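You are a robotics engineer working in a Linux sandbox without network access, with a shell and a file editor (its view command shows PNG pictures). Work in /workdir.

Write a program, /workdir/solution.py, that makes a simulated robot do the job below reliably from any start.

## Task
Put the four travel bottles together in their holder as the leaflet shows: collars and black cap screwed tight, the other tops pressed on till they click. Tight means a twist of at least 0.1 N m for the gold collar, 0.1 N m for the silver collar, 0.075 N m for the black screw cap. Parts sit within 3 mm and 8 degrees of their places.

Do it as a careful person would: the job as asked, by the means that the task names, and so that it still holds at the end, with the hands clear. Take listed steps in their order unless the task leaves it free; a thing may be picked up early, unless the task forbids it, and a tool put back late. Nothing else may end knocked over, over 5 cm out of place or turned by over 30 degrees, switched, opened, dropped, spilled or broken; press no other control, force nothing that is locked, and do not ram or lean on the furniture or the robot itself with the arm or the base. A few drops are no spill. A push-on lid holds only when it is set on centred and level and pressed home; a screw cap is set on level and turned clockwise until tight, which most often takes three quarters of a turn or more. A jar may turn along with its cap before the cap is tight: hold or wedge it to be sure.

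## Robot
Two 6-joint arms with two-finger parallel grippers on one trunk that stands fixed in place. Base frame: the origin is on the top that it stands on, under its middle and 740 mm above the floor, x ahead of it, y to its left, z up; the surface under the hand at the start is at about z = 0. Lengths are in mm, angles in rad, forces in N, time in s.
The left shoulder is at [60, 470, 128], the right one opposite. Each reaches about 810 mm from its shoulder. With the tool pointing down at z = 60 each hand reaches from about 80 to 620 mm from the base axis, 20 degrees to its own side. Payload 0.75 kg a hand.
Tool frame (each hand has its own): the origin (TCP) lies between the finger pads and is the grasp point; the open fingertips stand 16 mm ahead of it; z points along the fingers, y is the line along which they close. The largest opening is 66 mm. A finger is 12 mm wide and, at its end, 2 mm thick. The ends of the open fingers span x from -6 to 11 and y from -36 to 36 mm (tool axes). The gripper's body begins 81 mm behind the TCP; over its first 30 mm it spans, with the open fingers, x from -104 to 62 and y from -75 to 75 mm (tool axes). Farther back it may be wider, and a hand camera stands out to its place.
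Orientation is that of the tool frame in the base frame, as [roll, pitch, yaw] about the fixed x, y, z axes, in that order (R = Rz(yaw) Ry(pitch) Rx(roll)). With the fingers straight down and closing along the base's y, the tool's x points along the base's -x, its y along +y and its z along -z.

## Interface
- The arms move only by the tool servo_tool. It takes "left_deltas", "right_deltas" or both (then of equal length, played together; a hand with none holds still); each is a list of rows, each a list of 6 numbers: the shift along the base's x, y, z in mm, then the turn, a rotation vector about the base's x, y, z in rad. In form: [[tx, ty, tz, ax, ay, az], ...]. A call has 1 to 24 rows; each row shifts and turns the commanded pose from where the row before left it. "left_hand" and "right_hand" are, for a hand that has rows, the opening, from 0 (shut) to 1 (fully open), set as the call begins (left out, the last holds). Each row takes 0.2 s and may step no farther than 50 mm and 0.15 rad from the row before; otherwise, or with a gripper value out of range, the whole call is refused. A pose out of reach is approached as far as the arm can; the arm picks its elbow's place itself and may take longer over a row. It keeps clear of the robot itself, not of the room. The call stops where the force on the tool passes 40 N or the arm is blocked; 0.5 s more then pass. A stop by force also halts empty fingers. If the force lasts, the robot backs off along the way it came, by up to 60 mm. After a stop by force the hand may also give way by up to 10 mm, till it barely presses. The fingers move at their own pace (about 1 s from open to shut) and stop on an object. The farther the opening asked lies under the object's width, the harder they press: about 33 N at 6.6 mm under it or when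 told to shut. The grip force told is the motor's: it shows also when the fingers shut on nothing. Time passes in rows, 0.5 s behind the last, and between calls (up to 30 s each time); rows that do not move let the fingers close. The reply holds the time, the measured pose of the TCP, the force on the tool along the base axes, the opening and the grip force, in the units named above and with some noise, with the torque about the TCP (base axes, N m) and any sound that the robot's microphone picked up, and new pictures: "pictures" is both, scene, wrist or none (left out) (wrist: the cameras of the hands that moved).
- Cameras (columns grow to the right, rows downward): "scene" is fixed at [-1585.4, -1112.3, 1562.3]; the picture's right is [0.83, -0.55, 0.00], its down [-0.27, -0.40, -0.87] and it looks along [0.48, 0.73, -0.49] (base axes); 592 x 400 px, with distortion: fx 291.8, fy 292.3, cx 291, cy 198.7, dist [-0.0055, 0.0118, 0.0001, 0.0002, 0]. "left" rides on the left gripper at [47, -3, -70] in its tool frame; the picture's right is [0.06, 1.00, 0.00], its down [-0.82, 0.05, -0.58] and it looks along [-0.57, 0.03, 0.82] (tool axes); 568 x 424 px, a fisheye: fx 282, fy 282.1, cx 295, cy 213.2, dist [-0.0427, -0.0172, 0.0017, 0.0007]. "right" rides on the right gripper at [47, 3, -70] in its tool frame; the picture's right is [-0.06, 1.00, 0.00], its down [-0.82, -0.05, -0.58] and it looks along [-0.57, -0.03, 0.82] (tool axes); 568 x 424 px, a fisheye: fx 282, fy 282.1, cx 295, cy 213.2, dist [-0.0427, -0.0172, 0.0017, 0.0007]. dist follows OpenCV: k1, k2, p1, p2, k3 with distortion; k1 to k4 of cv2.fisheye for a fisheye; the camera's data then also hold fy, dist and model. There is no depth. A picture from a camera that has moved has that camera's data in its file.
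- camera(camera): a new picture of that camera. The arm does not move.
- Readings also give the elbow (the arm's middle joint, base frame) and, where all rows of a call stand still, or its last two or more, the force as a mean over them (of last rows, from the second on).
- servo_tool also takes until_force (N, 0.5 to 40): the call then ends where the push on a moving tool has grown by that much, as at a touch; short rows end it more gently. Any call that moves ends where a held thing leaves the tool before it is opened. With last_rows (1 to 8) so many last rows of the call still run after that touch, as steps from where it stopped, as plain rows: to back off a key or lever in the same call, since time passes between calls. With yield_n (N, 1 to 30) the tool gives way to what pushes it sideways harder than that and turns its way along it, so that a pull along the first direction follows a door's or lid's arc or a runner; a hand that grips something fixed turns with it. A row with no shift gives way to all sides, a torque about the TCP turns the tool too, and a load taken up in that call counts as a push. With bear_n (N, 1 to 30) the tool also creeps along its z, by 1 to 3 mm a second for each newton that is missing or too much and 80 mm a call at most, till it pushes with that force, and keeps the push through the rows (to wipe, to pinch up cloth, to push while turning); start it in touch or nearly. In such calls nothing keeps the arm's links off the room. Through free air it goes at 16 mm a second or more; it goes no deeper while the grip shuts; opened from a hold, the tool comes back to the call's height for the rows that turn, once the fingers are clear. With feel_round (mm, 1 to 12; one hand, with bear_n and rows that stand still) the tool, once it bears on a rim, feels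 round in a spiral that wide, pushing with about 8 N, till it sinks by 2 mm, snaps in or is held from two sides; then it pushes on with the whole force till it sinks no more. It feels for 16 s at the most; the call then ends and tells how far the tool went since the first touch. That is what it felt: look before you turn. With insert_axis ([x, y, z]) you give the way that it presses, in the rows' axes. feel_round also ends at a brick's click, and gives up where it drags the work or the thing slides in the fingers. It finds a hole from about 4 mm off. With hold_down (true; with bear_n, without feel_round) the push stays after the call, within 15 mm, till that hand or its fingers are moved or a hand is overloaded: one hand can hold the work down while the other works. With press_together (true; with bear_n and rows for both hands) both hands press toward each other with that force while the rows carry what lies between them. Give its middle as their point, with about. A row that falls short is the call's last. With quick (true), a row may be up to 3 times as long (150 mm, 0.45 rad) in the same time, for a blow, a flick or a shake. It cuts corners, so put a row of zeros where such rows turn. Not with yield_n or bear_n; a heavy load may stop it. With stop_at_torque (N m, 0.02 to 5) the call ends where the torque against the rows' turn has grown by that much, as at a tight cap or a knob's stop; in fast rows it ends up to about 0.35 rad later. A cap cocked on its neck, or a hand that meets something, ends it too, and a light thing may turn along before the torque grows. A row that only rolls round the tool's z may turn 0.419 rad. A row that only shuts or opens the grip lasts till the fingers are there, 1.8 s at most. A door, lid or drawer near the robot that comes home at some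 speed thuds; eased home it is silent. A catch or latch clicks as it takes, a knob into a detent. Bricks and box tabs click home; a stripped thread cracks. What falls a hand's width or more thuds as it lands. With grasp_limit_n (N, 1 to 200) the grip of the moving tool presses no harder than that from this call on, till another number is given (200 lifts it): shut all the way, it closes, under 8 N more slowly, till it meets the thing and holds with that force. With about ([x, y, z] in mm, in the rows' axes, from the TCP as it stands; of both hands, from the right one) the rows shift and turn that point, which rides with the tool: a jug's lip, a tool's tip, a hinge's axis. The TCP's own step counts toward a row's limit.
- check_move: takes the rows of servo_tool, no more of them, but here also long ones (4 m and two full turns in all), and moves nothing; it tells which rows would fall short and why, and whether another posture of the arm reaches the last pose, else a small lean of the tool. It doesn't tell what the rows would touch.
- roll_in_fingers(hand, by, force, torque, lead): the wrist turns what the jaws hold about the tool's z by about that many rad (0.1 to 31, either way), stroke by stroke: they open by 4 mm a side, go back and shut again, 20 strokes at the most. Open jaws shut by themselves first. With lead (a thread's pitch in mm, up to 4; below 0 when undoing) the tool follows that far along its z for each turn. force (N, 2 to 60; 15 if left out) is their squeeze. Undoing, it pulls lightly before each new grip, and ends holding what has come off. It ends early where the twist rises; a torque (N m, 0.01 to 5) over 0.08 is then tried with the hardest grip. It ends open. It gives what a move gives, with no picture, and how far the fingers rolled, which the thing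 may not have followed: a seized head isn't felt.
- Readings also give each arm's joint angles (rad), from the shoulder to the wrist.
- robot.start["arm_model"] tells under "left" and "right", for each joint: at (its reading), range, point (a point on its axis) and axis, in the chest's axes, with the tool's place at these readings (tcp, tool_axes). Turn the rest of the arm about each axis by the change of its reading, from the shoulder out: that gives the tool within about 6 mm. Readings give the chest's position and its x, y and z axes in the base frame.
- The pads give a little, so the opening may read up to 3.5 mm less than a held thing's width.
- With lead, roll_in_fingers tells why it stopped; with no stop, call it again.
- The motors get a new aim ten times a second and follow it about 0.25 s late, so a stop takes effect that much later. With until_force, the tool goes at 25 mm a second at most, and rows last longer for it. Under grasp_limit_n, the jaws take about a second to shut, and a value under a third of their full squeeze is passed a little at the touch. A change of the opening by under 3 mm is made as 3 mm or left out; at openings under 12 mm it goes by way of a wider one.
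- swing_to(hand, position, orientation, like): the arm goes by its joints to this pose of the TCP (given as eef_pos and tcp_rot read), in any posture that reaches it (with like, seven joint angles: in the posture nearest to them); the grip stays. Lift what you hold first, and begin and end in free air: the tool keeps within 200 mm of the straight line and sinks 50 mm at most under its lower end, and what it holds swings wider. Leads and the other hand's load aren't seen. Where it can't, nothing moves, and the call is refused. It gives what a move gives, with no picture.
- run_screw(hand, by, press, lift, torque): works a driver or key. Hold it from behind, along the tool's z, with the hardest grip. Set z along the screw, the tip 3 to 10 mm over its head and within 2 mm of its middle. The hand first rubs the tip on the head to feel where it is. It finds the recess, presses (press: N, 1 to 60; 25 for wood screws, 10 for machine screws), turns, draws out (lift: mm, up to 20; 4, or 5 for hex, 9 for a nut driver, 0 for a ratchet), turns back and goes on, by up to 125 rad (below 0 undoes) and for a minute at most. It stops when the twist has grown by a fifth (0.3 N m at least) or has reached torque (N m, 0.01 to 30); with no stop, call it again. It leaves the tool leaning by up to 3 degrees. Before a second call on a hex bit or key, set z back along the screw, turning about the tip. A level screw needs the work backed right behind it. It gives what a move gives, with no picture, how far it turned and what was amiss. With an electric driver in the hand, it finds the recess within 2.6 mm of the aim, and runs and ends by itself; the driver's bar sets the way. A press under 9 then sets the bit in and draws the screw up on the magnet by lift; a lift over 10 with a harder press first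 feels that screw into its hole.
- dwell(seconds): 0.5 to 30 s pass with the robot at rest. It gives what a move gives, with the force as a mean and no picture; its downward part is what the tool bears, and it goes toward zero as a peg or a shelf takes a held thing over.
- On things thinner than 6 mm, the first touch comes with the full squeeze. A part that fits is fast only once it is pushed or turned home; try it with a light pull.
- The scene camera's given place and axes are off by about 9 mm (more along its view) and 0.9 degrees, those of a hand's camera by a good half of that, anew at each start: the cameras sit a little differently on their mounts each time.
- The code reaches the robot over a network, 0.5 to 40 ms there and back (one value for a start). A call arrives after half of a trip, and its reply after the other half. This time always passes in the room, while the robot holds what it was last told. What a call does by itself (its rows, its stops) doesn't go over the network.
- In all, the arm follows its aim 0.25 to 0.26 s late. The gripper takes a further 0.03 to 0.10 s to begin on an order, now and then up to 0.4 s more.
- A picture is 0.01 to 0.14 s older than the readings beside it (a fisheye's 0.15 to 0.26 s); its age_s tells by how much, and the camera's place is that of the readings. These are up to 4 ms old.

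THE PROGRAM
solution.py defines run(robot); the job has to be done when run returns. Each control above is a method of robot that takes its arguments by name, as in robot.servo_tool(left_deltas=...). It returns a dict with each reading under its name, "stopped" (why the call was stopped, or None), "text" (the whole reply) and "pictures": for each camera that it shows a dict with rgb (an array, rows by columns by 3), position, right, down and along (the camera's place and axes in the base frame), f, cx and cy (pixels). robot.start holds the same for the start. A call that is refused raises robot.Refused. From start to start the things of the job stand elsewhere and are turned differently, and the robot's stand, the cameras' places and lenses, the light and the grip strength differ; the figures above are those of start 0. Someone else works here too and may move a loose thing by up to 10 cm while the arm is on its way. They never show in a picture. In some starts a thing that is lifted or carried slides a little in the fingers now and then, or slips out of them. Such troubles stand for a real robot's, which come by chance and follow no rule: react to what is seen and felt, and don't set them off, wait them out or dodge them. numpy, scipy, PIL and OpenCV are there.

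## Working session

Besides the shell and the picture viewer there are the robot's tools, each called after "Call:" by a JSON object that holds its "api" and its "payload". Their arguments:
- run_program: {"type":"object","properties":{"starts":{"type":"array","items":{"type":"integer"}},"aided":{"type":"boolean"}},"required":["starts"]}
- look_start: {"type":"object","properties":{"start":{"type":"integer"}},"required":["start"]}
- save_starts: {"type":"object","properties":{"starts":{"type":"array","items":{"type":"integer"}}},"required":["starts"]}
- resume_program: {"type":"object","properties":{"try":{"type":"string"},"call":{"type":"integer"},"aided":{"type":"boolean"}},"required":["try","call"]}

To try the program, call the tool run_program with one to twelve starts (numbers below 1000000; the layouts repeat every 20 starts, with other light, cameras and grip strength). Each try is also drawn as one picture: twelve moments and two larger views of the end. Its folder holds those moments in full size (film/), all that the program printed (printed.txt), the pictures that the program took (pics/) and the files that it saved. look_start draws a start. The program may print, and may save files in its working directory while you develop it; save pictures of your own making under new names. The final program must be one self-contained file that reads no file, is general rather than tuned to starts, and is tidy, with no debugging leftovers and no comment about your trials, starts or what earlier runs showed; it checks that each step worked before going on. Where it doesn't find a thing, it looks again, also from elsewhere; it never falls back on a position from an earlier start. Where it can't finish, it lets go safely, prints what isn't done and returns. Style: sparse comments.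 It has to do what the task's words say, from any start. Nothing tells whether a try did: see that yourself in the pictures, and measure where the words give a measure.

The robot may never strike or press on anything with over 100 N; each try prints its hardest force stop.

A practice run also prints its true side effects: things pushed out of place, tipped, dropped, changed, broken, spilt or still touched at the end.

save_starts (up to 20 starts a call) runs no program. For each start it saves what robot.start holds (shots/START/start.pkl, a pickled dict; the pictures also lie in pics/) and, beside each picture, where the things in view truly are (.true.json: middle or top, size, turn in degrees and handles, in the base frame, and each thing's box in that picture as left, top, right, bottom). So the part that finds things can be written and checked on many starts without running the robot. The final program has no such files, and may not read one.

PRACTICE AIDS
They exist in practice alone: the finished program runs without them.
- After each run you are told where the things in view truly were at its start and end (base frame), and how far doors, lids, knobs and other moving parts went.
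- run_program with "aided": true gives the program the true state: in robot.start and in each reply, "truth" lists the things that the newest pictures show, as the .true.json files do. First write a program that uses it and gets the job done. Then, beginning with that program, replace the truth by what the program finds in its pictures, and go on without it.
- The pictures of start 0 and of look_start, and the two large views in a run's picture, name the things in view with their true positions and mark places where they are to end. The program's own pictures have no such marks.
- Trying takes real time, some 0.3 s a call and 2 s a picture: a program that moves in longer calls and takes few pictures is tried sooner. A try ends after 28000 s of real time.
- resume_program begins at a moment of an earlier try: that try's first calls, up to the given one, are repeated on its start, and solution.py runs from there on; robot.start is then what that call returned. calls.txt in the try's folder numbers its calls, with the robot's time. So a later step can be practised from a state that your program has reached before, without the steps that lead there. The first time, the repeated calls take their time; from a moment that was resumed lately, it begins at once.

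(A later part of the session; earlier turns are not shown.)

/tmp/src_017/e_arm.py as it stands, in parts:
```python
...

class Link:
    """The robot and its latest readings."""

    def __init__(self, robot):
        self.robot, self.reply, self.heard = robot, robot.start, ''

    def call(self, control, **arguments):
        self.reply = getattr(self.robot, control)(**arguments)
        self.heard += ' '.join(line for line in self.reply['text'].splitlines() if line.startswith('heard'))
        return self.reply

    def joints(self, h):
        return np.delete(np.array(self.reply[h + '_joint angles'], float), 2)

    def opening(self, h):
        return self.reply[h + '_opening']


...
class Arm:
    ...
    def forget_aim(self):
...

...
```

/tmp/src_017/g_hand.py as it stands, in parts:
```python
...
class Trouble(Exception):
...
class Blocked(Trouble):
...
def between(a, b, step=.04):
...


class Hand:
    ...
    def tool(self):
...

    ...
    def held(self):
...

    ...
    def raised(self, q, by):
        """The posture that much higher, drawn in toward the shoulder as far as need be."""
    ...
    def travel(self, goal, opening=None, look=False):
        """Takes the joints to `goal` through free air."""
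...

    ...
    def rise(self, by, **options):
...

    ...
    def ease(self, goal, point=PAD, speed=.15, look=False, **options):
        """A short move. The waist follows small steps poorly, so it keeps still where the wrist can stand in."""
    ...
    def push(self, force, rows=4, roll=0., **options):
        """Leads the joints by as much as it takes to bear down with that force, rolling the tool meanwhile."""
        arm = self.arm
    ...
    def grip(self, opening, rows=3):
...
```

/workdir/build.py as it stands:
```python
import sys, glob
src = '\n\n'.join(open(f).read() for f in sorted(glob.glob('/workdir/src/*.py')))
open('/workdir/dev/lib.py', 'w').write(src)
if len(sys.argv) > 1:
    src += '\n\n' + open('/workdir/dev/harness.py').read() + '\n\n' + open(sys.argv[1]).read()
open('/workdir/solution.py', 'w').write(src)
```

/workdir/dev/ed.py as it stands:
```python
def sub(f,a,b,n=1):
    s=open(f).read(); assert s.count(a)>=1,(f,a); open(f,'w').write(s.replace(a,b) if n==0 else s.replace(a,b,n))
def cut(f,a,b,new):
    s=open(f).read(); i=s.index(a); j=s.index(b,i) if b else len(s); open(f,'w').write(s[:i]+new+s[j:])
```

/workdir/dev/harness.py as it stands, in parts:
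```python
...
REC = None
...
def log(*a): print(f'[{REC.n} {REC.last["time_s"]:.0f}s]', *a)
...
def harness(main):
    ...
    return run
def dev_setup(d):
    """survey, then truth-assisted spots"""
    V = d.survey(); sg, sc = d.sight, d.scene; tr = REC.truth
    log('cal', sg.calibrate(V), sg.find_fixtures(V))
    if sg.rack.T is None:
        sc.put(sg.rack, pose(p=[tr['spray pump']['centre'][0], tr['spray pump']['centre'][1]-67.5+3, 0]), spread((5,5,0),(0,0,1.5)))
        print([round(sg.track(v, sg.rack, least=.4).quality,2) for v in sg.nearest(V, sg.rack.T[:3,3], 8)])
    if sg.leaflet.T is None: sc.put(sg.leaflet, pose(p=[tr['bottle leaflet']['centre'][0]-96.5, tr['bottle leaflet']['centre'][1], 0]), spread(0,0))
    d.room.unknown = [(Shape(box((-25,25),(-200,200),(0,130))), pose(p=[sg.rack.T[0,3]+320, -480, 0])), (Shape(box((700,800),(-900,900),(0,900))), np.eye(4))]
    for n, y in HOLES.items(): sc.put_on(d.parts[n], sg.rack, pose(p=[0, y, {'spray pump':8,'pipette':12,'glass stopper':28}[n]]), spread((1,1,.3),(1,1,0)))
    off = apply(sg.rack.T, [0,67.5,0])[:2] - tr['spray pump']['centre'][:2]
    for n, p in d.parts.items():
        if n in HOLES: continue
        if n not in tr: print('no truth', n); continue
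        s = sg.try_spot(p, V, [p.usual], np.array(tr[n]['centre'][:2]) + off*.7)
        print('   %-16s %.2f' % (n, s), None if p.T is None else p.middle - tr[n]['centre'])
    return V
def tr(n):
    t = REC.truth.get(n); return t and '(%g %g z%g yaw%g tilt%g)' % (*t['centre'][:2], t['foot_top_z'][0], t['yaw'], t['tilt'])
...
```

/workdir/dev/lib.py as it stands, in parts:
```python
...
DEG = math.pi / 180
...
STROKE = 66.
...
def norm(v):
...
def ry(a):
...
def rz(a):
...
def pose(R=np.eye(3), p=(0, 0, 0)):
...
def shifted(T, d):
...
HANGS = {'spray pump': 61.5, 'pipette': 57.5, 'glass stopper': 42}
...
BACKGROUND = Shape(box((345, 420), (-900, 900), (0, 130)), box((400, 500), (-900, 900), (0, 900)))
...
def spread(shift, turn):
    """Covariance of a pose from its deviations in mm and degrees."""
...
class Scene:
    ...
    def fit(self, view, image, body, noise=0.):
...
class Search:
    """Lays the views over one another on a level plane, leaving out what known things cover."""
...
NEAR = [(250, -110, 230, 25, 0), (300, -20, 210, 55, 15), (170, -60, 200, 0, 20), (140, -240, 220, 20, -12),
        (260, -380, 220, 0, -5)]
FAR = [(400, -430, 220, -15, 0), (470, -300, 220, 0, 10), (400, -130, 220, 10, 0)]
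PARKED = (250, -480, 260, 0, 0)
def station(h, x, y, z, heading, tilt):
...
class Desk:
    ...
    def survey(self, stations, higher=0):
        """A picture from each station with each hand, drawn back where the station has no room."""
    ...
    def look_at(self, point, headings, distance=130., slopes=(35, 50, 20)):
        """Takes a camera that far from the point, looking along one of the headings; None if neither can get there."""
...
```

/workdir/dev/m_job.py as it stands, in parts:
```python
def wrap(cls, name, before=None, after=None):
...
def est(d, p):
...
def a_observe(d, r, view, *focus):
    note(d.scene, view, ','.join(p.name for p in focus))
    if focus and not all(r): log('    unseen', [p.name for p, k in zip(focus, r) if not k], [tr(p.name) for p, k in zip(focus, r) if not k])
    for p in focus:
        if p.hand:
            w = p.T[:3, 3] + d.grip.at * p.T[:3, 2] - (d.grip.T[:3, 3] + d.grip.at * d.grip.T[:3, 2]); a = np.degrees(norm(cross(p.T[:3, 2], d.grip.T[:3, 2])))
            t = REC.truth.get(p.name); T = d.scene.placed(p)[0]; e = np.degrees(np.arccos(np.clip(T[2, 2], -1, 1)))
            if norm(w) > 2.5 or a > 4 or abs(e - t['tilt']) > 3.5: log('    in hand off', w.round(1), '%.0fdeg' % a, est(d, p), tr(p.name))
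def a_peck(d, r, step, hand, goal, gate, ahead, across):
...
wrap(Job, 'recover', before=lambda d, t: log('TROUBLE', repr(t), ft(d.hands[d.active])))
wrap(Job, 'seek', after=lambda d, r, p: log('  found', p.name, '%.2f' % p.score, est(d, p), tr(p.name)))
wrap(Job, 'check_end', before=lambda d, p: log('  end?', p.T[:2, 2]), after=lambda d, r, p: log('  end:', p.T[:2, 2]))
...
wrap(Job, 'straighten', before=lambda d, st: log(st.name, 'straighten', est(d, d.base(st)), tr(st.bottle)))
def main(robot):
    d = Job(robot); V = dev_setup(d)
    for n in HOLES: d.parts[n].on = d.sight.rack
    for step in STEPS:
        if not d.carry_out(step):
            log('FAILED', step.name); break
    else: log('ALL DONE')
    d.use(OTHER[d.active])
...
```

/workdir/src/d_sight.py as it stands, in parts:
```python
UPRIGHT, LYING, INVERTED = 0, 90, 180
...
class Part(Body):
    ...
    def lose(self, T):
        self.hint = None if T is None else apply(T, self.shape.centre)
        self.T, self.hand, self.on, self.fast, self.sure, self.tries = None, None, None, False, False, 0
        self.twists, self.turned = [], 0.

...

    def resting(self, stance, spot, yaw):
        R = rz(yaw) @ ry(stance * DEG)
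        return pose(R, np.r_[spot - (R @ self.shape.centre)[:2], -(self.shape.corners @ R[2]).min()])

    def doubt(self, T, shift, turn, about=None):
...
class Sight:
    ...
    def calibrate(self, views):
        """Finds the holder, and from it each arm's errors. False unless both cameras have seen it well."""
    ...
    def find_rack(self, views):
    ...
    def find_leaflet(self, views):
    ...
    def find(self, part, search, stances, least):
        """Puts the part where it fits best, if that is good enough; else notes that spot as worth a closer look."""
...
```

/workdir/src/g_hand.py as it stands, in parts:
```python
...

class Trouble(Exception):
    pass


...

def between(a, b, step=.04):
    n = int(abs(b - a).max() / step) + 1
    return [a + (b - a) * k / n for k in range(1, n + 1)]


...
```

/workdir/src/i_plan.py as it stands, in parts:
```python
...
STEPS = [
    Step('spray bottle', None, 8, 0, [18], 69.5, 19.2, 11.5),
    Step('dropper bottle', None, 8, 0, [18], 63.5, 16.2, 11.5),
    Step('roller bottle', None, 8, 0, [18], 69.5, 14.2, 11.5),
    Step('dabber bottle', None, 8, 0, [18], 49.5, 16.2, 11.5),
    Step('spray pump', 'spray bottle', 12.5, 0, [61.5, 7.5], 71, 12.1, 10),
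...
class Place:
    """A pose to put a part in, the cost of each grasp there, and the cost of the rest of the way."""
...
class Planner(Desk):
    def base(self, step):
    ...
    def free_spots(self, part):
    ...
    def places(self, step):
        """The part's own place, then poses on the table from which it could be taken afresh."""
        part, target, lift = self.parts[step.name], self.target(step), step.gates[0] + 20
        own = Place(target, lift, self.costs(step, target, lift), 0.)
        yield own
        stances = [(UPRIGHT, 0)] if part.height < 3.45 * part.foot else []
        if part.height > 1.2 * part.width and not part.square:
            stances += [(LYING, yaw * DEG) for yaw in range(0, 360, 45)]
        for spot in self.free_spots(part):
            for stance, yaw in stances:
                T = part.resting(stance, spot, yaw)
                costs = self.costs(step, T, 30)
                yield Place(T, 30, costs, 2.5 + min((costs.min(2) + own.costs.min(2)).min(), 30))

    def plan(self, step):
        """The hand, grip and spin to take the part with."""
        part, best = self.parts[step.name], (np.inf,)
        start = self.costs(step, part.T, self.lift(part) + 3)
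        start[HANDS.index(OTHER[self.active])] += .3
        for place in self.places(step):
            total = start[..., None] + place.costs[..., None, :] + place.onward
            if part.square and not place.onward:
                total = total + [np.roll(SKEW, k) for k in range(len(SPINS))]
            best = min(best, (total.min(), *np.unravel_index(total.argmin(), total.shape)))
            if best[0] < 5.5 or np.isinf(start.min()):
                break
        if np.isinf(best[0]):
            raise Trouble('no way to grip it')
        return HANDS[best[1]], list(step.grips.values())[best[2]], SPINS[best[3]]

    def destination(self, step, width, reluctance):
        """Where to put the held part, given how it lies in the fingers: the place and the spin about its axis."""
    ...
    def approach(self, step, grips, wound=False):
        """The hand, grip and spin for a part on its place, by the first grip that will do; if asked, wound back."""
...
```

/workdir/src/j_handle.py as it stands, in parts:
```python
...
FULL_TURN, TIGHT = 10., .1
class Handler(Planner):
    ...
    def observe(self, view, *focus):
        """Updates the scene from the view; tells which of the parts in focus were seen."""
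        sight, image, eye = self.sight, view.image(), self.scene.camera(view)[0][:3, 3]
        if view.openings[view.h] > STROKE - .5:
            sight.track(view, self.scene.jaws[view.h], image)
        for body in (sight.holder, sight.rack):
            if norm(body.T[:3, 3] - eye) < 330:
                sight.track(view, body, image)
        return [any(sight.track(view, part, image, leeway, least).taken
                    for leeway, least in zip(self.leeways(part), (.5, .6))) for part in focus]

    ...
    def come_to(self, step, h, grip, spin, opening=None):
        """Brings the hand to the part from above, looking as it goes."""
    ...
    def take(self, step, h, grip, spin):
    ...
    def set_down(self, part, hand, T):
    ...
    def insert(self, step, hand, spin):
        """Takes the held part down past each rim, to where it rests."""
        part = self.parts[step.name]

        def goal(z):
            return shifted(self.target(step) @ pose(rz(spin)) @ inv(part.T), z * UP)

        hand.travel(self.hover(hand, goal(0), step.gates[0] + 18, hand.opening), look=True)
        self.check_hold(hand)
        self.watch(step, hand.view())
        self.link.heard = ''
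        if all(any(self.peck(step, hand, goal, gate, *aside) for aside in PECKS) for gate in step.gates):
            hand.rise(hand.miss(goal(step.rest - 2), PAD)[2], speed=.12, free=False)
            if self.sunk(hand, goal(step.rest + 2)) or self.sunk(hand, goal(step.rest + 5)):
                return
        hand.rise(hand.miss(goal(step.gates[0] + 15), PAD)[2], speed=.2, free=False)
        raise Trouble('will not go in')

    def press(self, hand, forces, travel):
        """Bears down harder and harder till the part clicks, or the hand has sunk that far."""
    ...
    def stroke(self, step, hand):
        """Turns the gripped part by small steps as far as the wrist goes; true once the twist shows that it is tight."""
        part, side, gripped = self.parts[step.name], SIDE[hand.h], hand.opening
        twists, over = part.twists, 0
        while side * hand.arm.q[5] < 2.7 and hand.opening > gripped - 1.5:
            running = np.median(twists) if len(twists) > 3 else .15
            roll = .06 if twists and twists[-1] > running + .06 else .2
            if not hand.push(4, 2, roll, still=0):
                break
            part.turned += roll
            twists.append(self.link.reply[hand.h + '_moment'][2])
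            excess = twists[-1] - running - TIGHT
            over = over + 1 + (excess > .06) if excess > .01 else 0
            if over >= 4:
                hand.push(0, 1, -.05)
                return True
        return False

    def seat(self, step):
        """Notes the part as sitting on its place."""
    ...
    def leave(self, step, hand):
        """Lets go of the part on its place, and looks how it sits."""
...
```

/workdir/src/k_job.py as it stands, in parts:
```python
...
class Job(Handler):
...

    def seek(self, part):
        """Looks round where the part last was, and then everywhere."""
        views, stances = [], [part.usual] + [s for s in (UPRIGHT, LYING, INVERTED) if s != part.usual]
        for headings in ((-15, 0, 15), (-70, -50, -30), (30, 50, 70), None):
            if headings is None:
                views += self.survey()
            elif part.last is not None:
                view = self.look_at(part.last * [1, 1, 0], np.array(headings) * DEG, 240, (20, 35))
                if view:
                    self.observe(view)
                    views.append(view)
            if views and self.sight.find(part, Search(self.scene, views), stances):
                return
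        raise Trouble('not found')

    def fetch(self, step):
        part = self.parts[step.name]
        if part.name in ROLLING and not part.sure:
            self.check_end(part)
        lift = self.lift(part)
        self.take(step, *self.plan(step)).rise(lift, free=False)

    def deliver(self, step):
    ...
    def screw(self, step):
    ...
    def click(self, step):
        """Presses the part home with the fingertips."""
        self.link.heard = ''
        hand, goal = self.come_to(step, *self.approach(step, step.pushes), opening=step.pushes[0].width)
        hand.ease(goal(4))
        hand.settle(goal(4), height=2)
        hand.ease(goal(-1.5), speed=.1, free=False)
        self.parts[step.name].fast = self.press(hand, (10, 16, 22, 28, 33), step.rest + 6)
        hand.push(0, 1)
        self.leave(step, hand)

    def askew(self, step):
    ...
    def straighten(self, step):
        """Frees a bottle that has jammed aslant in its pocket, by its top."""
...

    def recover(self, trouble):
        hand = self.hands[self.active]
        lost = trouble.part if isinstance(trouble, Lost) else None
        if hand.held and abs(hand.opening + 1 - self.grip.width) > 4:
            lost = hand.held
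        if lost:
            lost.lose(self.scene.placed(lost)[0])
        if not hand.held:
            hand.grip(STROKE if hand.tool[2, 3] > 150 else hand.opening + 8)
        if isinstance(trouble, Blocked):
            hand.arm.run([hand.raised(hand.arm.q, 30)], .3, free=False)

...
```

```bash
cd /workdir && python - <<'E'
import sys,re; sys.path.insert(0,'dev')
from ed import *
# Trouble classes go before Link
s=open('src/g_hand.py').read(); i=s.index('class Trouble'); j=s.index('def between('); cls=s[i:j]
open('src/g_hand.py','w').write(s[:i]+s[j:])
sub('src/e_arm.py','class Link:',cls+'class Link:')
sub('src/e_arm.py',"""        self.reply = getattr(self.robot, control)(**arguments)
""","""        try:
            self.reply = getattr(self.robot, control)(**arguments)
        except self.robot.Refused as refusal:
            raise Blocked(str(refusal))
""")
sub('src/j_handle.py',"""            if norm(body.T[:3, 3] - eye) < 330:""","""            if body.T is not None and norm(body.T[:3, 3] - eye) < 330:""")
sub('src/j_handle.py',"""                hand.push(0, 1, -.05)
                return True
""","""                hand.push(0, 1, -.05)
                part.stalls += 1
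                return part.turned > .7 * FULL_TURN or part.stalls > 2
""")
sub('src/d_sight.py',"self.twists, self.turned = [], 0.","self.twists, self.turned, self.stalls, self.presses = [], 0., 0, 0")
cut('src/k_job.py',"    def seek(","    def fetch(",'''    def glance(self, point, headings, distance):
        view = self.look_at(point, np.array(headings) * DEG, distance, (20, 35))
        if view:
            self.observe(view)
        return [view] if view else []

    def seek(self, part, views=()):
        """Looks round where the part last was, then everywhere, and closely at whatever may be it."""
        views, last, checked = list(views), part.hint, []
        rounds = [(-15, 0, 15), (-70, -50, -30), (30, 50, 70)] * (last is not None) + [None]
        stances = sorted((UPRIGHT, LYING, INVERTED), key=lambda stance: stance != part.usual)

        def shown_in(pictures, least=.7):
            return bool(pictures) and self.sight.find(part, Search(self.scene, pictures), stances, least)

        part.hint = None
        while not shown_in(views):
            if part.hint is not None and len(checked) < 4 and all(norm(part.hint - spot) > 15 for spot in checked):
                checked.append(part.hint)
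                close = self.glance(part.hint, range(-90, 91, 30), 160)
                if shown_in(close):
                    break
                views += close
            elif rounds:
                headings = rounds.pop(0)
                views += self.glance(last * [1, 1, 0], headings, 240) if headings else self.survey(NEAR + FAR)
            else:
                return shown_in(views, .55)
        return True

    def take_stock(self):
        """Finds the fixtures and all the parts."""
        sight, views = self.sight, []
        for higher in (0, 50, -30):
            views += self.survey(NEAR, higher)
            if (sight.holder.T is not None or sight.calibrate(views)) and sight.find_rack(views):
                break
        if sight.holder.T is None:
            raise Trouble('the holder is not to be seen')
        self.room.background = [(BACKGROUND, pose(p=sight.holder.T[:3, 3]))]
        sight.find_leaflet(views)
        for view in self.survey(FAR):
            self.observe(view)
            views.append(view)
        if sight.rack.T is None and not sight.find_rack(views):
            raise Trouble('the rack is not to be seen')
        if sight.leaflet.T is None:
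            sight.find_leaflet(views)
        search = Search(self.scene, views)
        for part in self.parts.values():
            sight.find(part, search, [] if part.name in HANGS else [part.usual], .7)
        for part in self.parts.values():
            if part.T is None:
                self.seek(part, views)

''')
cut('src/k_job.py',"    def recover(",None,'''    def tug(self, step):
        """Lifts a part that gave no click. It is fast if its bottle comes along; else it stays in the hand."""
        part, bottle, sight = self.parts[step.name], self.base(step), self.sight
        hand = self.take(step, *self.approach(step, [step.grips[lean] for lean in (0, 15, -15)]))
        low = hand.tool
        hand.rise(10, speed=.15, look=True, free=False)
        view = hand.view()
        image, standing, qualities = view.image(), bottle.T, []
        for bottle.T in (shifted(standing, hand.tool[:3, 3] - low[:3, 3]), standing):
            qualities.append(self.scene.fit(view, image, bottle, spread(.7, 1.5)).quality)
        part.presses, part.fast = 0, qualities[0] > qualities[1]
        if part.fast:
            hand.ease(low, free=False)
            hand.push(5, 2)
            self.leave(step, hand)
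        else:
            part.tries += 1
            hand.rise(step.gates[0] + 10, free=False)

    def recover(self, trouble):
        hand = self.hands[self.active]
        lost = trouble.part if isinstance(trouble, Lost) else None
        if hand.held and abs(hand.opening + 1 - self.grip.width) > 4:
            lost = hand.held
        if lost:
            lost.lose(self.scene.placed(lost)[0])
        if isinstance(trouble, Blocked):
            hand.arm.forget_aim()
        if not hand.held:
            hand.grip(STROKE if hand.tool[2, 3] > 150 else hand.opening + 8)
        if isinstance(trouble, Blocked):
            hand.arm.run([hand.raised(hand.arm.q, 30)], .3, free=False)

    def carry_out(self, step):
        part, troubles, straightened, placed = self.parts[step.name], 0, 0, None
        for _ in range(40):
            try:
                if part.T is None:
                    if not self.seek(part):
                        if placed is None:
                            raise Trouble('not found')
                        part.T = placed
                        self.seat(step)
                elif part.hand:
                    placed = None
                    self.deliver(step)
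                elif part.on is not self.base(step):
                    self.fetch(step)
                elif step.screwed and not part.fast:
                    self.screw(step)
                elif step.rest and not part.fast:
                    self.click(step) if part.presses < 2 else self.tug(step)
                elif self.askew(step) and straightened < 2:
                    straightened += 1
                    self.straighten(step)
                else:
                    return
            except Trouble as trouble:
                troubles += 1
                placed = part.T if part.on is self.base(step) else placed
                self.recover(trouble)
                if troubles > 8:
                    raise
        raise Trouble('too many tries')

    def withdraw(self):
        """Sets down whatever is held, and parks the hand."""
        hand = self.hands[self.active]
        for _ in range(3):
            try:
                if hand.held:
                    step = next(step for step in STEPS if step.name == hand.held.name)
                    place, spin = self.destination(step, self.grip.width, np.inf)
                    self.set_down(hand.held, hand, place.T @ pose(rz(spin)))
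                return hand.travel(station(hand.h, *PARKED), STROKE)
            except Trouble as trouble:
                self.recover(trouble)


def run(robot):
    job, open_steps = Job(robot), list(STEPS)
    try:
        job.take_stock()
        while open_steps:
            job.carry_out(open_steps[0])
            open_steps.pop(0)
    except Exception as trouble:
        print(f'Stopped ({trouble}). Not in place: ' + ', '.join(step.name for step in open_steps))
    job.withdraw()
''')
sub('src/k_job.py',"""        self.parts[step.name].fast = self.press(hand, (10, 16, 22, 28, 33), step.rest + 6)
""","""        part.fast, part.presses = self.press(hand, (10, 16, 22, 28, 33), step.rest + 6), part.presses + 1
""")
sub('src/k_job.py',"""        self.link.heard = ''
        hand, goal = self.come_to(step, *self.approach(step, step.pushes)""","""        part, self.link.heard = self.parts[step.name], ''
        hand, goal = self.come_to(step, *self.approach(step, step.pushes)""")
cut('src/i_plan.py',"        for spot in self.free_spots(part):","    def plan(",'''        spots = self.free_spots(part)
        for spot in spots:
            for stance, yaw in stances:
                T = part.resting(stance, spot, yaw)
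                costs = self.costs(step, T, 30)
                yield Place(T, 30, costs, 2.5 + min((costs.min(2) + own.costs.min(2)).min(), 30))
        for spot in spots if part.hand else ():
            yield Place(part.grounded(self.scene.placed(part)[0][:3, :3], spot), 30, None, 60.)

''')
sub('src/d_sight.py',"""    def resting(self, stance, spot, yaw):
        R = rz(yaw) @ ry(stance * DEG)
        return pose(R, np.r_[spot - (R @ self.shape.centre)[:2], -(self.shape.corners @ R[2]).min()])
""","""    def grounded(self, R, spot):
        return pose(R, np.r_[spot - (R @ self.shape.centre)[:2], -(self.shape.corners @ R[2]).min()])

    def resting(self, stance, spot, yaw):
        return self.grounded(rz(yaw) @ ry(stance * DEG), spot)
""")
E
```

```text
(no output)
```

```bash
cd /workdir && python - <<'E'
import sys,re; sys.path.insert(0,'dev')
from ed import *
cut('dev/harness.py','def dev_setup(d):','def tr(n):','')
cut('dev/m_job.py','def main(robot):',None,'''wrap(Job, 'tug', after=lambda d, r, st: log(st.name, 'tug', d.parts[st.name].fast, tr(st.name), tr(st.bottle)))
def a_stock(d, r):
    log('stock', d.sight.holder.T[:2, 3].round(), d.sight.leaflet.T is not None, ' '.join('%.0f' % (100 * p.score) for p in d.parts.values()))
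    for n, p in d.parts.items():
        if p.T is None or n in REC.truth and norm(p.middle - REC.truth[n]['centre']) > 20: log('BAD STOCK', n, tr(n))
wrap(Job, 'take_stock', after=a_stock)
wrap(Job, 'carry_out', after=lambda d, r, st: st is STEPS[-1] and log('ALL DONE'))
_co = Job.carry_out
def co(d, st):
    try: return _co(d, st)
    except Exception: log('FAILED', st.name); _tb.print_exc(file=_sys.stdout); raise
Job.carry_out = co
import os as _os
START = int(_os.getcwd().split('start')[-1]) if 'start' in _os.getcwd() else -1
run = harness(run)
''')
sub('dev/m_job.py',"if norm(w) > 2.5 or a > 4 or abs(e - t['tilt']) > 3.5:","if norm(w) > 2.5 or a > 4 or t and abs(e - t['tilt']) > 3.5:")
sub('dev/m_job.py',"log('  found', p.name, '%.2f' % p.score, est(d, p), tr(p.name))","log('  found' if r else '  NOT found', p.name, '%.2f' % p.score, r and est(d, p), tr(p.name))")
E
python build.py dev/m_job.py && python -c "
import ast;ast.parse(open('solution.py').read())" && python -m pyflakes dev/lib.py 2>/dev/null | head; cat > dev/ov.sh <<'E'
for d in runs/$1_*; do echo "== $d $(tail -2 $d/out.txt | tr '\n' ' ' | cut -c1-100)"; grep -E "TROUBLE|FAILED|STOP|MOVED|straighten|found|STOCK|tug|Error|Stopped|in hand off|INJECT|thud|crack" $d/out.txt | grep -v perfume | sed -E 's/ M\[[^]]*\]//; s/ [0-9]+s\]/]/; s/ +/ /g' | cut -c1-150 | head -${2:-14}; done
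E
```

```text
(no output)
```

Call:
{"api": "run_program", "payload": {"starts": [40,41,49,50,51,53,55,56,58,59], "aided": true}}

```text
start 40: the program ran to its end; ended at 1015 s after 599 calls; force stops 0; side effects: none; picture: runs/020_start40/film.png
truly, at the start (base frame, mm): spray bottle middle [425.0, -16.0, 37.0], turned 166.0 degrees; dropper bottle middle [235.0, 13.0, 34.0], turned 124.0 degrees; roller bottle middle [357.0, -87.0, 37.0], turned -92.0 degrees; dabber bottle middle [369.0, 64.0, 27.0], turned -19.0 degrees; spray pump middle [350.0, -303.0, 51.0], turned -90.0 degrees; pipette middle [350.0, -348.0, 49.0], turned -90.0 degrees; gold collar middle [553.0, -352.0, 7.0], turned 139.0 degrees; blue cap middle [403.0, -427.0, 17.0], turned 68.0 degrees; silver collar middle [383.0, 147.0, 7.0], turned -143.0 degrees; red bulb middle [427.0, -186.0, 9.0], turned -10.0 degrees; roller ball middle [455.0, -284.0, 7.0], turned -92.0 degrees; black screw cap middle [347.0, -191.0, 11.0], turned -135.0 degrees; glass stopper middle [350.0, -438.0, 64.0], turned -90.0 degrees; bottle leaflet middle [599.0, -80.0, 133.0], turned -90.0 degrees; perfume box middle [670.0, -490.0, 63.0], turned -89.0 degrees
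truly, at the end (base frame, mm): spray bottle middle [290.0, 10.0, 45.0], turned 180.0 degrees; dropper bottle middle [290.0, -56.0, 42.0], turned 90.0 degrees; roller bottle middle [290.0, -113.0, 45.0], turned -90.0 degrees; dabber bottle middle [290.0, -170.0, 35.0], turned 1.0 degrees; spray pump middle [289.0, 10.0, 63.0], turned -68.0 degrees; pipette middle [290.0, -56.0, 55.0], turned -100.0 degrees; gold collar middle [290.0, 10.0, 80.0], turned -138.0 degrees; blue cap middle [403.0, -427.0, 17.0], turned 68.0 degrees; silver collar middle [290.0, -56.0, 74.0], turned 19.0 degrees; red bulb middle [290.0, -56.0, 98.0], turned 152.0 degrees; black screw cap middle [290.0, -113.0, 87.0], turned 49.0 degrees; glass stopper middle [290.0, -170.0, 56.0], turned -45.0 degrees

start 41: the program ran to its end; ended at 92 s after 31 calls; force stops 0; side effects: none; picture: runs/020_start41/film.png
truly, at the start (base frame, mm): spray bottle middle [237.0, 236.0, 37.0], turned 9.0 degrees; dropper bottle middle [324.0, 422.0, 34.0], turned 172.0 degrees; roller bottle middle [450.0, 288.0, 37.0], turned -4.0 degrees; dabber bottle middle [144.0, -2.0, 27.0], turned 150.0 degrees; spray pump middle [350.0, -153.0, 51.0], turned -90.0 degrees; pipette middle [350.0, -198.0, 49.0], turned -90.0 degrees; gold collar middle [129.0, 94.0, 7.0], turned -98.0 degrees; blue cap middle [359.0, 56.0, 17.0], turned -77.0 degrees; silver collar middle [436.0, -53.0, 7.0], turned -11.0 degrees; red bulb middle [295.0, 356.0, 9.0], turned 115.0 degrees; roller ball middle [259.0, -166.0, 7.0], turned 84.0 degrees; black screw cap middle [125.0, -336.0, 11.0], turned -167.0 degrees; glass stopper middle [350.0, -288.0, 64.0], turned -90.0 degrees; bottle leaflet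 middle [603.0, -15.0, 133.0], turned -89.0 degrees; perfume box middle [670.0, -340.0, 63.0], turned -89.0 degrees
truly, at the end (base frame, mm): spray bottle middle [237.0, 236.0, 37.0], turned 9.0 degrees; dropper bottle middle [324.0, 422.0, 34.0], turned 172.0 degrees; roller bottle middle [450.0, 288.0, 37.0], turned -4.0 degrees; dabber bottle middle [144.0, -2.0, 27.0], turned 150.0 degrees; spray pump middle [350.0, -153.0, 51.0], turned -90.0 degrees; pipette middle [350.0, -198.0, 49.0], turned -90.0 degrees; gold collar middle [129.0, 94.0, 7.0], turned -98.0 degrees; spray head middle [65.0, -132.0, 7.0], turned -83.0 degrees; blue cap middle [359.0, 56.0, 17.0], turned -77.0 degrees; red bulb middle [295.0, 356.0, 9.0], turned 115.0 degrees; roller ball middle [259.0, -166.0, 7.0], turned 84.0 degrees; black screw cap middle [125.0, -336.0, 11.0], turned -167.0 degrees

start 49: the program ran to its end; ended at 177 s after 55 calls; force stops 0; side effects: none; picture: runs/020_start49/film.png
truly, at the start (base frame, mm): spray bottle middle [264.0, 329.0, 37.0], turned -110.0 degrees; dropper bottle middle [364.0, 298.0, 34.0], turned -175.0 degrees; roller bottle middle [413.0, 318.0, 37.0], turned 10.0 degrees; dabber bottle middle [342.0, 232.0, 27.0], turned -107.0 degrees; spray pump middle [350.0, -153.0, 51.0], turned -90.0 degrees; pipette middle [350.0, -198.0, 49.0], turned -90.0 degrees; gold collar middle [53.0, -141.0, 7.0], turned 51.0 degrees; blue cap middle [369.0, 51.0, 17.0], turned -127.0 degrees; silver collar middle [419.0, 130.0, 7.0], turned -37.0 degrees; red bulb middle [212.0, 227.0, 9.0], turned 33.0 degrees; roller ball middle [441.0, 23.0, 7.0], turned -140.0 degrees; black screw cap middle [277.0, -231.0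, 11.0], turned -104.0 degrees; glass stopper middle [350.0, -288.0, 64.0], turned -90.0 degrees; bottle leaflet middle [580.0, 50.0, 133.0], turned -94.0 degrees
truly, at the end (base frame, mm): spray bottle middle [264.0, 329.0, 37.0], turned -110.0 degrees; dropper bottle middle [364.0, 298.0, 34.0], turned -175.0 degrees; roller bottle middle [413.0, 318.0, 37.0], turned 10.0 degrees; dabber bottle middle [342.0, 232.0, 27.0], turned -107.0 degrees; spray pump middle [350.0, -153.0, 51.0], turned -90.0 degrees; pipette middle [350.0, -198.0, 49.0], turned -90.0 degrees; gold collar middle [53.0, -141.0, 7.0], turned 51.0 degrees; spray head middle [107.0, -185.0, 7.0], turned 35.0 degrees; blue cap middle [369.0, 51.0, 17.0], turned -127.0 degrees; silver collar middle [419.0, 130.0, 7.0], turned -37.0 degrees; red bulb middle [212.0, 227.0, 9.0], turned 33.0 degrees; roller ball middle [441.0, 23.0, 7.0], turned -140.0 degrees; black screw cap middle [277.0, -231.0, 11.0], turned -104.0 degrees; glass stopper middle [350.0, -288.0, 64.0], turned -90.0 degrees

start 50: the program ran to its end; ended at 915 s after 542 calls; force stops 0; side effects: none; picture: runs/020_start50/film.png
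truly, at the start (base frame, mm): spray bottle middle [248.0, 466.0, 37.0], turned 15.0 degrees; dropper bottle middle [328.0, 304.0, 34.0], turned -85.0 degrees; roller bottle middle [333.0, 59.0, 37.0], turned 55.0 degrees; pipette middle [300.0, -197.0, 49.0], turned -90.0 degrees; gold collar middle [123.0, 158.0, 7.0], turned 119.0 degrees; spray head middle [397.0, -124.0, 7.0], turned -132.0 degrees; blue cap middle [384.0, -260.0, 17.0], turned -86.0 degrees; silver collar middle [401.0, 343.0, 7.0], turned -147.0 degrees; red bulb middle [272.0, 274.0, 9.0], turned -144.0 degrees; roller ball middle [315.0, -88.0, 7.0], turned 162.0 degrees; glass stopper middle [300.0, -287.0, 64.0], turned -90.0 degrees; perfume box middle [620.0, -418.0, 63.0], turned -92.0 degrees; perfume box middle [620.0, -496.0, 55.0], turned -88.0 degrees; perfume box middle [620.0, -340.0, 63.0], turned -89.0 degrees; bottle leaflet middle [549.0, 70.0, 133.0], turned -90.0 degrees
truly, at the end (base frame, mm): spray bottle middle [241.0, 160.0, 45.0], turned 0.0 degrees; dropper bottle middle [240.0, 95.0, 42.0], turned -90.0 degrees; roller bottle middle [240.0, 37.0, 45.0], turned -1.0 degrees; dabber bottle middle [240.0, -19.0, 35.0], turned -90.0 degrees; blue cap middle [241.0, 160.0, 98.0], turned -165.0 degrees; glass stopper middle [240.0, -19.0, 56.0], turned -75.0 degrees; perfume box middle [620.0, -496.0, 55.0], turned -88.0 degrees; perfume box middle [620.0, -418.0, 63.0], turned -92.0 degrees; perfume box middle [620.0, -340.0, 63.0], turned -89.0 degrees

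start 51: the program ran to its end; ended at 98 s after 30 calls; force stops 0; side effects: none; picture: runs/020_start51/film.png
truly, at the start (base frame, mm): spray bottle middle [231.0, 231.0, 37.0], turned 109.0 degrees; dropper bottle middle [83.0, 89.0, 34.0], turned 32.0 degrees; roller bottle middle [472.0, 44.0, 37.0], turned 58.0 degrees; dabber bottle middle [325.0, 447.0, 27.0], turned 22.0 degrees; spray pump middle [350.0, -203.0, 51.0], turned -90.0 degrees; pipette middle [350.0, -248.0, 49.0], turned -90.0 degrees; gold collar middle [186.0, -67.0, 7.0], turned 95.0 degrees; spray head middle [299.0, -326.0, 7.0], turned -137.0 degrees; blue cap middle [421.0, -102.0, 17.0], turned -173.0 degrees; silver collar middle [342.0, -38.0, 7.0], turned 165.0 degrees; red bulb middle [342.0, 45.0, 9.0], turned 143.0 degrees; roller ball middle [458.0, -197.0, 7.0], turned -122.0 degrees; black screw cap middle [172.0, -261.0, 11.0], turned -123.0 degrees; glass stopper middle [350.0, -338.0, 64.0], turned -90.0 degrees; bottle leaflet middle [602.0, 22.0, 133.0], turned -91.0 degrees
truly, at the end (base frame, mm): spray bottle middle [231.0, 231.0, 37.0], turned 109.0 degrees; dropper bottle middle [83.0, 89.0, 34.0], turned 32.0 degrees; roller bottle middle [472.0, 44.0, 37.0], turned 58.0 degrees; spray pump middle [350.0, -203.0, 51.0], turned -90.0 degrees; pipette middle [350.0, -248.0, 49.0], turned -90.0 degrees; gold collar middle [186.0, -67.0, 7.0], turned 95.0 degrees; spray head middle [299.0, -326.0, 7.0], turned -137.0 degrees; blue cap middle [421.0, -102.0, 17.0], turned -173.0 degrees; silver collar middle [342.0, -38.0, 7.0], turned 165.0 degrees; red bulb middle [342.0, 45.0, 9.0], turned 143.0 degrees; black screw cap middle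 [172.0, -261.0, 11.0], turned -123.0 degrees; glass stopper middle [350.0, -338.0, 64.0], turned -90.0 degrees

start 53: the program ran to its end; ended at 899 s after 549 calls; force stops 0; side effects: none; picture: runs/020_start53/film.png
truly, at the start (base frame, mm): spray bottle middle [376.0, 277.0, 37.0], turned 96.0 degrees; dropper bottle middle [434.0, 254.0, 34.0], turned 47.0 degrees; roller bottle middle [99.0, 130.0, 37.0], turned 81.0 degrees; dabber bottle middle [319.0, 218.0, 27.0], turned -146.0 degrees; spray pump middle [350.0, -203.0, 51.0], turned -90.0 degrees; pipette middle [350.0, -248.0, 49.0], turned -90.0 degrees; gold collar middle [476.0, -310.0, 7.0], turned -95.0 degrees; spray head middle [226.0, -337.0, 7.0], turned 128.0 degrees; blue cap middle [104.0, 7.0, 17.0], turned 113.0 degrees; silver collar middle [352.0, 31.0, 7.0], turned 141.0 degrees; red bulb middle [159.0, 31.0, 9.0], turned 84.0 degrees; roller ball middle [399.0, -94.0, 7.0], turned -92.0 degrees; black screw cap middle [361.0, -40.0, 11.0], turned 120.0 degrees; glass stopper middle [350.0, -338.0, 64.0], turned -90.0 degrees; bottle leaflet middle [563.0, 3.0, 133.0], turned -92.0 degrees
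truly, at the end (base frame, mm): spray bottle middle [290.0, 110.0, 45.0], turned 90.0 degrees; dropper bottle middle [290.0, 45.0, 42.0], turned 0.0 degrees; roller bottle middle [290.0, -13.0, 45.0], turned 89.0 degrees; dabber bottle middle [290.0, -70.0, 35.0], turned 180.0 degrees; blue cap middle [290.0, 110.0, 98.0], turned -150.0 degrees; black screw cap middle [290.0, -13.0, 87.0], turned -62.0 degrees; glass stopper middle [290.0, -70.0, 56.0], turned -46.0 degrees

start 55: the program ran to its end; ended at 941 s after 582 calls; force stops 1, the hardest at 40 N; side effects: none; picture: runs/020_start55/film.png
truly, at the start (base frame, mm): spray bottle middle [208.0, 336.0, 37.0], turned 169.0 degrees; dropper bottle middle [143.0, 102.0, 34.0], turned 129.0 degrees; roller bottle middle [297.0, 348.0, 37.0], turned 114.0 degrees; dabber bottle middle [190.0, 25.0, 27.0], turned 79.0 degrees; spray pump middle [350.0, -253.0, 51.0], turned -90.0 degrees; pipette middle [350.0, -298.0, 49.0], turned -90.0 degrees; gold collar middle [120.0, -282.0, 7.0], turned 158.0 degrees; spray head middle [363.0, -149.0, 7.0], turned -117.0 degrees; blue cap middle [313.0, -504.0, 17.0], turned -49.0 degrees; silver collar middle [339.0, -56.0, 7.0], turned -131.0 degrees; red bulb middle [418.0, 125.0, 9.0], turned -34.0 degrees; roller ball middle [439.0, -92.0, 7.0], turned -123.0 degrees; black screw cap middle [524.0, -367.0, 11.0], turned 43.0 degrees; glass stopper middle [350.0, -388.0, 64.0], turned -90.0 degrees; bottle leaflet middle [589.0, -81.0, 133.0], turned -91.0 degrees; perfume box middle [670.0, -440.0, 63.0], turned -89.0 degrees
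truly, at the end (base frame, mm): spray bottle middle [290.0, 59.0, 45.0], turned 180.0 degrees; dropper bottle middle [290.0, -5.0, 42.0], turned 180.0 degrees; roller bottle middle [290.0, -63.0, 45.0], turned 89.0 degrees; dabber bottle middle [289.0, -121.0, 35.0], turned 90.0 degrees; blue cap middle [290.0, 59.0, 98.0], turned -177.0 degrees; silver collar middle [290.0, -5.0, 74.0], turned -93.0 degrees; black screw cap middle [290.0, -63.0, 87.0], turned -176.0 degrees; glass stopper middle [289.0, -121.0, 56.0], turned -44.0 degrees

start 56: the program ran to its end; ended at 852 s after 526 calls; force stops 0; side effects: none; picture: runs/020_start56/film.png
truly, at the start (base frame, mm): spray bottle middle [268.0, 239.0, 37.0], turned -104.0 degrees; dropper bottle middle [208.0, -10.0, 34.0], turned -152.0 degrees; roller bottle middle [254.0, 63.0, 37.0], turned -173.0 degrees; dabber bottle middle [406.0, 99.0, 27.0], turned -62.0 degrees; spray pump middle [350.0, -353.0, 51.0], turned -90.0 degrees; pipette middle [350.0, -398.0, 49.0], turned -90.0 degrees; gold collar middle [147.0, -103.0, 7.0], turned 171.0 degrees; spray head middle [215.0, -497.0, 7.0], turned 103.0 degrees; blue cap middle [200.0, -271.0, 17.0], turned 180.0 degrees; silver collar middle [233.0, 156.0, 7.0], turned 17.0 degrees; red bulb middle [401.0, -55.0, 9.0], turned -106.0 degrees; roller ball middle [262.0, -370.0, 7.0], turned 94.0 degrees; black screw cap middle [380.0, -2.0, 11.0], turned -62.0 degrees; glass stopper middle [350.0, -488.0, 64.0], turned -90.0 degrees; bottle leaflet middle [605.0, -50.0, 133.0], turned -91.0 degrees
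truly, at the end (base frame, mm): spray bottle middle [290.0, -40.0, 45.0], turned -89.0 degrees; dropper bottle middle [290.0, -105.0, 42.0], turned 180.0 degrees; roller bottle middle [290.0, -164.0, 45.0], turned 180.0 degrees; dabber bottle middle [290.0, -221.0, 35.0], turned -90.0 degrees; spray pump middle [290.0, -41.0, 63.0], turned -40.0 degrees; gold collar middle [290.0, -40.0, 80.0], turned -29.0 degrees; spray head middle [290.0, -40.0, 106.0], turned -169.0 degrees; blue cap middle [290.0, -40.0, 98.0], turned 161.0 degrees; silver collar middle [290.0, -105.0, 74.0], turned 59.0 degrees; red bulb middle [289.0, -105.0, 98.0], turned 159.0 degrees; black screw cap middle [290.0, -164.0, 87.0], turned -47.0 degrees; glass stopper middle [290.0, -221.0, 56.0], turned -44.0 degrees

start 58: the program ran to its end; ended at 987 s after 597 calls; force stops 1, the hardest at 40 N; side effects: none; picture: runs/020_start58/film.png
truly, at the start (base frame, mm): spray bottle middle [216.0, 223.0, 37.0], turned 34.0 degrees; dropper bottle middle [354.0, 323.0, 34.0], turned -166.0 degrees; roller bottle middle [282.0, -129.0, 37.0], turned 114.0 degrees; dabber bottle middle [57.0, 147.0, 27.0], turned 131.0 degrees; spray pump middle [250.0, -252.0, 51.0], turned -90.0 degrees; pipette middle [250.0, -297.0, 49.0], turned -90.0 degrees; gold collar middle [272.0, -496.0, 7.0], turned 171.0 degrees; spray head middle [89.0, -59.0, 7.0], turned 21.0 degrees; blue cap middle [12.0, -305.0, 17.0], turned 129.0 degrees; silver collar middle [277.0, -43.0, 7.0], turned -140.0 degrees; red bulb middle [241.0, 80.0, 9.0], turned -7.0 degrees; roller ball middle [339.0, -114.0, 7.0], turned -139.0 degrees; black screw cap middle [106.0, -288.0, 11.0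], turned 50.0 degrees; glass stopper middle [250.0, -387.0, 64.0], turned -90.0 degrees; bottle leaflet middle [496.0, -9.0, 133.0], turned -87.0 degrees; perfume box middle [570.0, -440.0, 63.0], turned -89.0 degrees
truly, at the end (base frame, mm): spray bottle middle [190.0, 60.0, 45.0], turned 1.0 degrees; dropper bottle middle [190.0, -5.0, 42.0], turned -180.0 degrees; roller bottle middle [190.0, -63.0, 45.0], turned 88.0 degrees; dabber bottle middle [190.0, -120.0, 35.0], turned -180.0 degrees; blue cap middle [190.0, 60.0, 98.0], turned 30.0 degrees; black screw cap middle [190.0, -63.0, 87.0], turned 163.0 degrees; glass stopper middle [190.0, -120.0, 56.0], turned -47.0 degrees; perfume box middle [570.0, -440.0, 63.0], turned -89.0 degrees; perfume box middle [570.0, -518.0, 63.0], turned -92.0 degrees; perfume box middle [570.0, -596.0, 55.0], turned -88.0 degrees

start 59: the program ran to its end; ended at 93 s after 31 calls; force stops 0; side effects: none; picture: runs/020_start59/film.png
truly, at the start (base frame, mm): spray bottle middle [360.0, 330.0, 37.0], turned -144.0 degrees; dropper bottle middle [274.0, 301.0, 34.0], turned -149.0 degrees; roller bottle middle [504.0, 321.0, 37.0], turned -52.0 degrees; spray pump middle [300.0, -203.0, 51.0], turned -90.0 degrees; pipette middle [300.0, -248.0, 49.0], turned -90.0 degrees; gold collar middle [469.0, -317.0, 7.0], turned 173.0 degrees; spray head middle [166.0, -291.0, 7.0], turned 137.0 degrees; blue cap middle [179.0, -55.0, 17.0], turned 102.0 degrees; silver collar middle [401.0, -62.0, 7.0], turned -34.0 degrees; roller ball middle [303.0, 48.0, 7.0], turned -29.0 degrees; black screw cap middle [193.0, -162.0, 11.0], turned 147.0 degrees; glass stopper middle [300.0, -338.0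, 64.0], turned -90.0 degrees; bottle leaflet middle [556.0, -71.0, 133.0], turned -90.0 degrees; perfume box middle [620.0, -390.0, 63.0], turned -89.0 degrees
truly, at the end (base frame, mm): spray bottle middle [360.0, 330.0, 37.0], turned -144.0 degrees; dropper bottle middle [274.0, 301.0, 34.0], turned -149.0 degrees; roller bottle middle [504.0, 321.0, 37.0], turned -52.0 degrees; dabber bottle middle [60.0, 95.0, 27.0], turned -126.0 degrees; spray pump middle [300.0, -203.0, 51.0], turned -90.0 degrees; pipette middle [300.0, -248.0, 49.0], turned -90.0 degrees; gold collar middle [469.0, -317.0, 7.0], turned 173.0 degrees; spray head middle [166.0, -291.0, 7.0], turned 137.0 degrees; blue cap middle [179.0, -55.0, 17.0], turned 102.0 degrees; silver collar middle [401.0, -62.0, 7.0], turned -34.0 degrees; red bulb middle [51.0, 254.0, 9.0], turned 44.0 degrees; roller ball middle [303.0, 48.0, 7.0], turned -29.0 degrees; black screw cap middle [193.0, -162.0, 11.0], turned 147.0 degrees; glass stopper middle [300.0, -338.0, 64.0], turned -90.0 degrees; perfume box middle [620.0, -468.0, 63.0], turned -92.0 degrees; perfume box middle [620.0, -546.0, 55.0], turned -88.0 degrees
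```

```bash
cd /workdir; bash dev/ov.sh 020 5
```

```text
== runs/020_start40 Stopped (not where it was). Not in place: blue cap cpu 34.779617861 
[116] in hand off [ 1.1 -0.1 2.3] 1deg [294 -50 z79 tilt0] (292 -55 z79 yaw-97 tilt0)
[347] TROUBLE Trouble('out of reach') F[-3 6 -1] op 42.0 0N
[357] in hand off [-0.6 -0. 3.9] 1deg [180 21 z33 tilt89] (178 16 z19 yaw179 tilt90)
[549] TROUBLE Lost('not where it was') F[-2 1 2] op 51.9 0N
[551] found blue cap 0.85 [406 -422 z17 tilt90] (403 -427 z-5 yaw68 tilt90)
== runs/020_start41 Stopped (the holder is not to be seen). Not in place: spray bottle, dropper bottle, roller bottle, d
Stopped (the holder is not to be seen). Not in place: spray bottle, dropper bottle, roller bottle, dabber bottle, spray pump, pipette, roller ball, gl
== runs/020_start49 Stopped (<lambda>() takes 3 positional arguments but 4 were given). Not in place: spray bottle, drop
Stopped (<lambda>() takes 3 positional arguments but 4 were given). Not in place: spray bottle, dropper bottle, roller bottle, dabber bottle, spray pu
== runs/020_start50    MOVED 542 perfume box [620.0, -418.0, 63.0] [620.0, -340.0, 63.0] -92.0 -89.0 0 cpu 33.39887418 
[148] TROUBLE Lost('not where it was') F[0 2 4] op 31.9 0N
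[150] found roller ball 0.72 [180 -56 z7 tilt90] (182 -60 z-2 yaw-3 tilt90)
[158] in hand off [-1.9 -0. 3.2] 0deg [237 38 z101 tilt0] (238 37 z100 yaw17 tilt1)
[159] in hand off [-1.9 -0. 3.3] 0deg [238 39 z88 tilt0] (239 38 z89 yaw16 tilt0)
[474] in hand off [ 1.7 0.1 -2.3] 1deg [238 160 z121 tilt1] (239 159 z119 yaw5 tilt1)
== runs/020_start51 Stopped (<lambda>() takes 3 positional arguments but 4 were given). Not in place: spray bottle, drop
Stopped (<lambda>() takes 3 positional arguments but 4 were given). Not in place: spray bottle, dropper bottle, roller bottle, dabber bottle, spray pu
== runs/020_start53 [548 896s] ALL DONE cpu 30.854333532 
[128] in hand off [-3. 0. 4.] 0deg [280 -14 z103 tilt0] (288 -14 z103 yaw167 tilt1)
[129] in hand off [-3.1 0. 4.2] 0deg [280 -13 z87 tilt1] (288 -14 z87 yaw166 tilt1)
[528] in hand off [-2.2 0.1 3.9] 1deg [281 111 z132 tilt2] (290 110 z132 yaw-150 tilt0)
[529] in hand off [-2.2 0.1 4. ] 1deg [281 111 z120 tilt1] (289 110 z120 yaw-150 tilt1)
[533] in hand off [-2.2 0.1 4. ] 2deg [281 110 z92 tilt1] (290 109 z92 yaw-150 tilt1)
== runs/020_start55 [581 937s] ALL DONE cpu 31.020017938000002 
[95] in hand off [-0.4 -0.5 5.4] 1deg [287 63 z96 tilt0] (289 58 z98 yaw-75 tilt1)
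[96] in hand off [-0.9 -0.6 6.4] 1deg [286 61 z83 tilt1] (288 56 z85 yaw-75 tilt1)
[104] in hand off [-0.8 -0.6 6.3] 1deg [287 61 z34 tilt0] (288 56 z37 yaw-75 tilt0)
[161] in hand off [ 0.5 -0.2 2.7] 2deg [287 -121 z78 tilt2] (290 -122 z78 yaw-45 tilt1)
[162] in hand off [ 0.5 -0.2 2.7] 1deg [286 -120 z65 tilt0] (289 -121 z65 yaw-45 tilt1)
== runs/020_start56 [525 848s] ALL DONE cpu 29.27411496 
[270] in hand off [ 0.5 -0.1 -1. ] 11deg [291 -111 z86 tilt10] (290 -103 z86 yaw-120 tilt4)
[508] in hand off [-2.2 -0.1 4.9] 0deg [293 -47 z130 tilt0] (290 -40 z130 yaw160 tilt1)
[509] in hand off [-2.2 -0.1 4.9] 0deg [292 -47 z119 tilt0] (289 -40 z119 yaw160 tilt1)
[512] in hand off [-2.2 -0.1 4.9] 0deg [293 -48 z92 tilt0] (290 -40 z92 yaw160 tilt1)
== runs/020_start58    MOVED 597 perfume box [570.0, -518.0, 63.0] [570.0, -596.0, 55.0] -92.0 -88.0 0 cpu 39.664835795 
[81] TROUBLE Trouble('no clear way') F[ 0 0 -6] op 14.5 33N
[113] in hand off [-1.7 -0.2 2. ] 1deg [188 64 z34 tilt0] (188 58 z35 yaw-76 tilt0)
[285] in hand off [1. 0.2 1.1] 0deg [188 -0 z82 tilt0] (190 -4 z81 yaw-122 tilt6)
[288] in hand off [1. 0.1 1. ] 1deg [188 -3 z83 tilt1] (190 -6 z82 yaw-123 tilt6)
[377] in hand off [ 3.2 -0.3 -3.1] 0deg [193 -61 z102 tilt2] (191 -64 z102 yaw-15 tilt2)
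== runs/020_start59    MOVED 31 perfume box [620.0, -546.0, 55.0] [620.0, -390.0, 63.0] -88.0 -89.0 0 cpu 8.200863528 
Stopped (the holder is not to be seen). Not in place: spray bottle, dropper bottle, roller bottle, dabber bottle, spray pump, pipette, roller ball, gl
```

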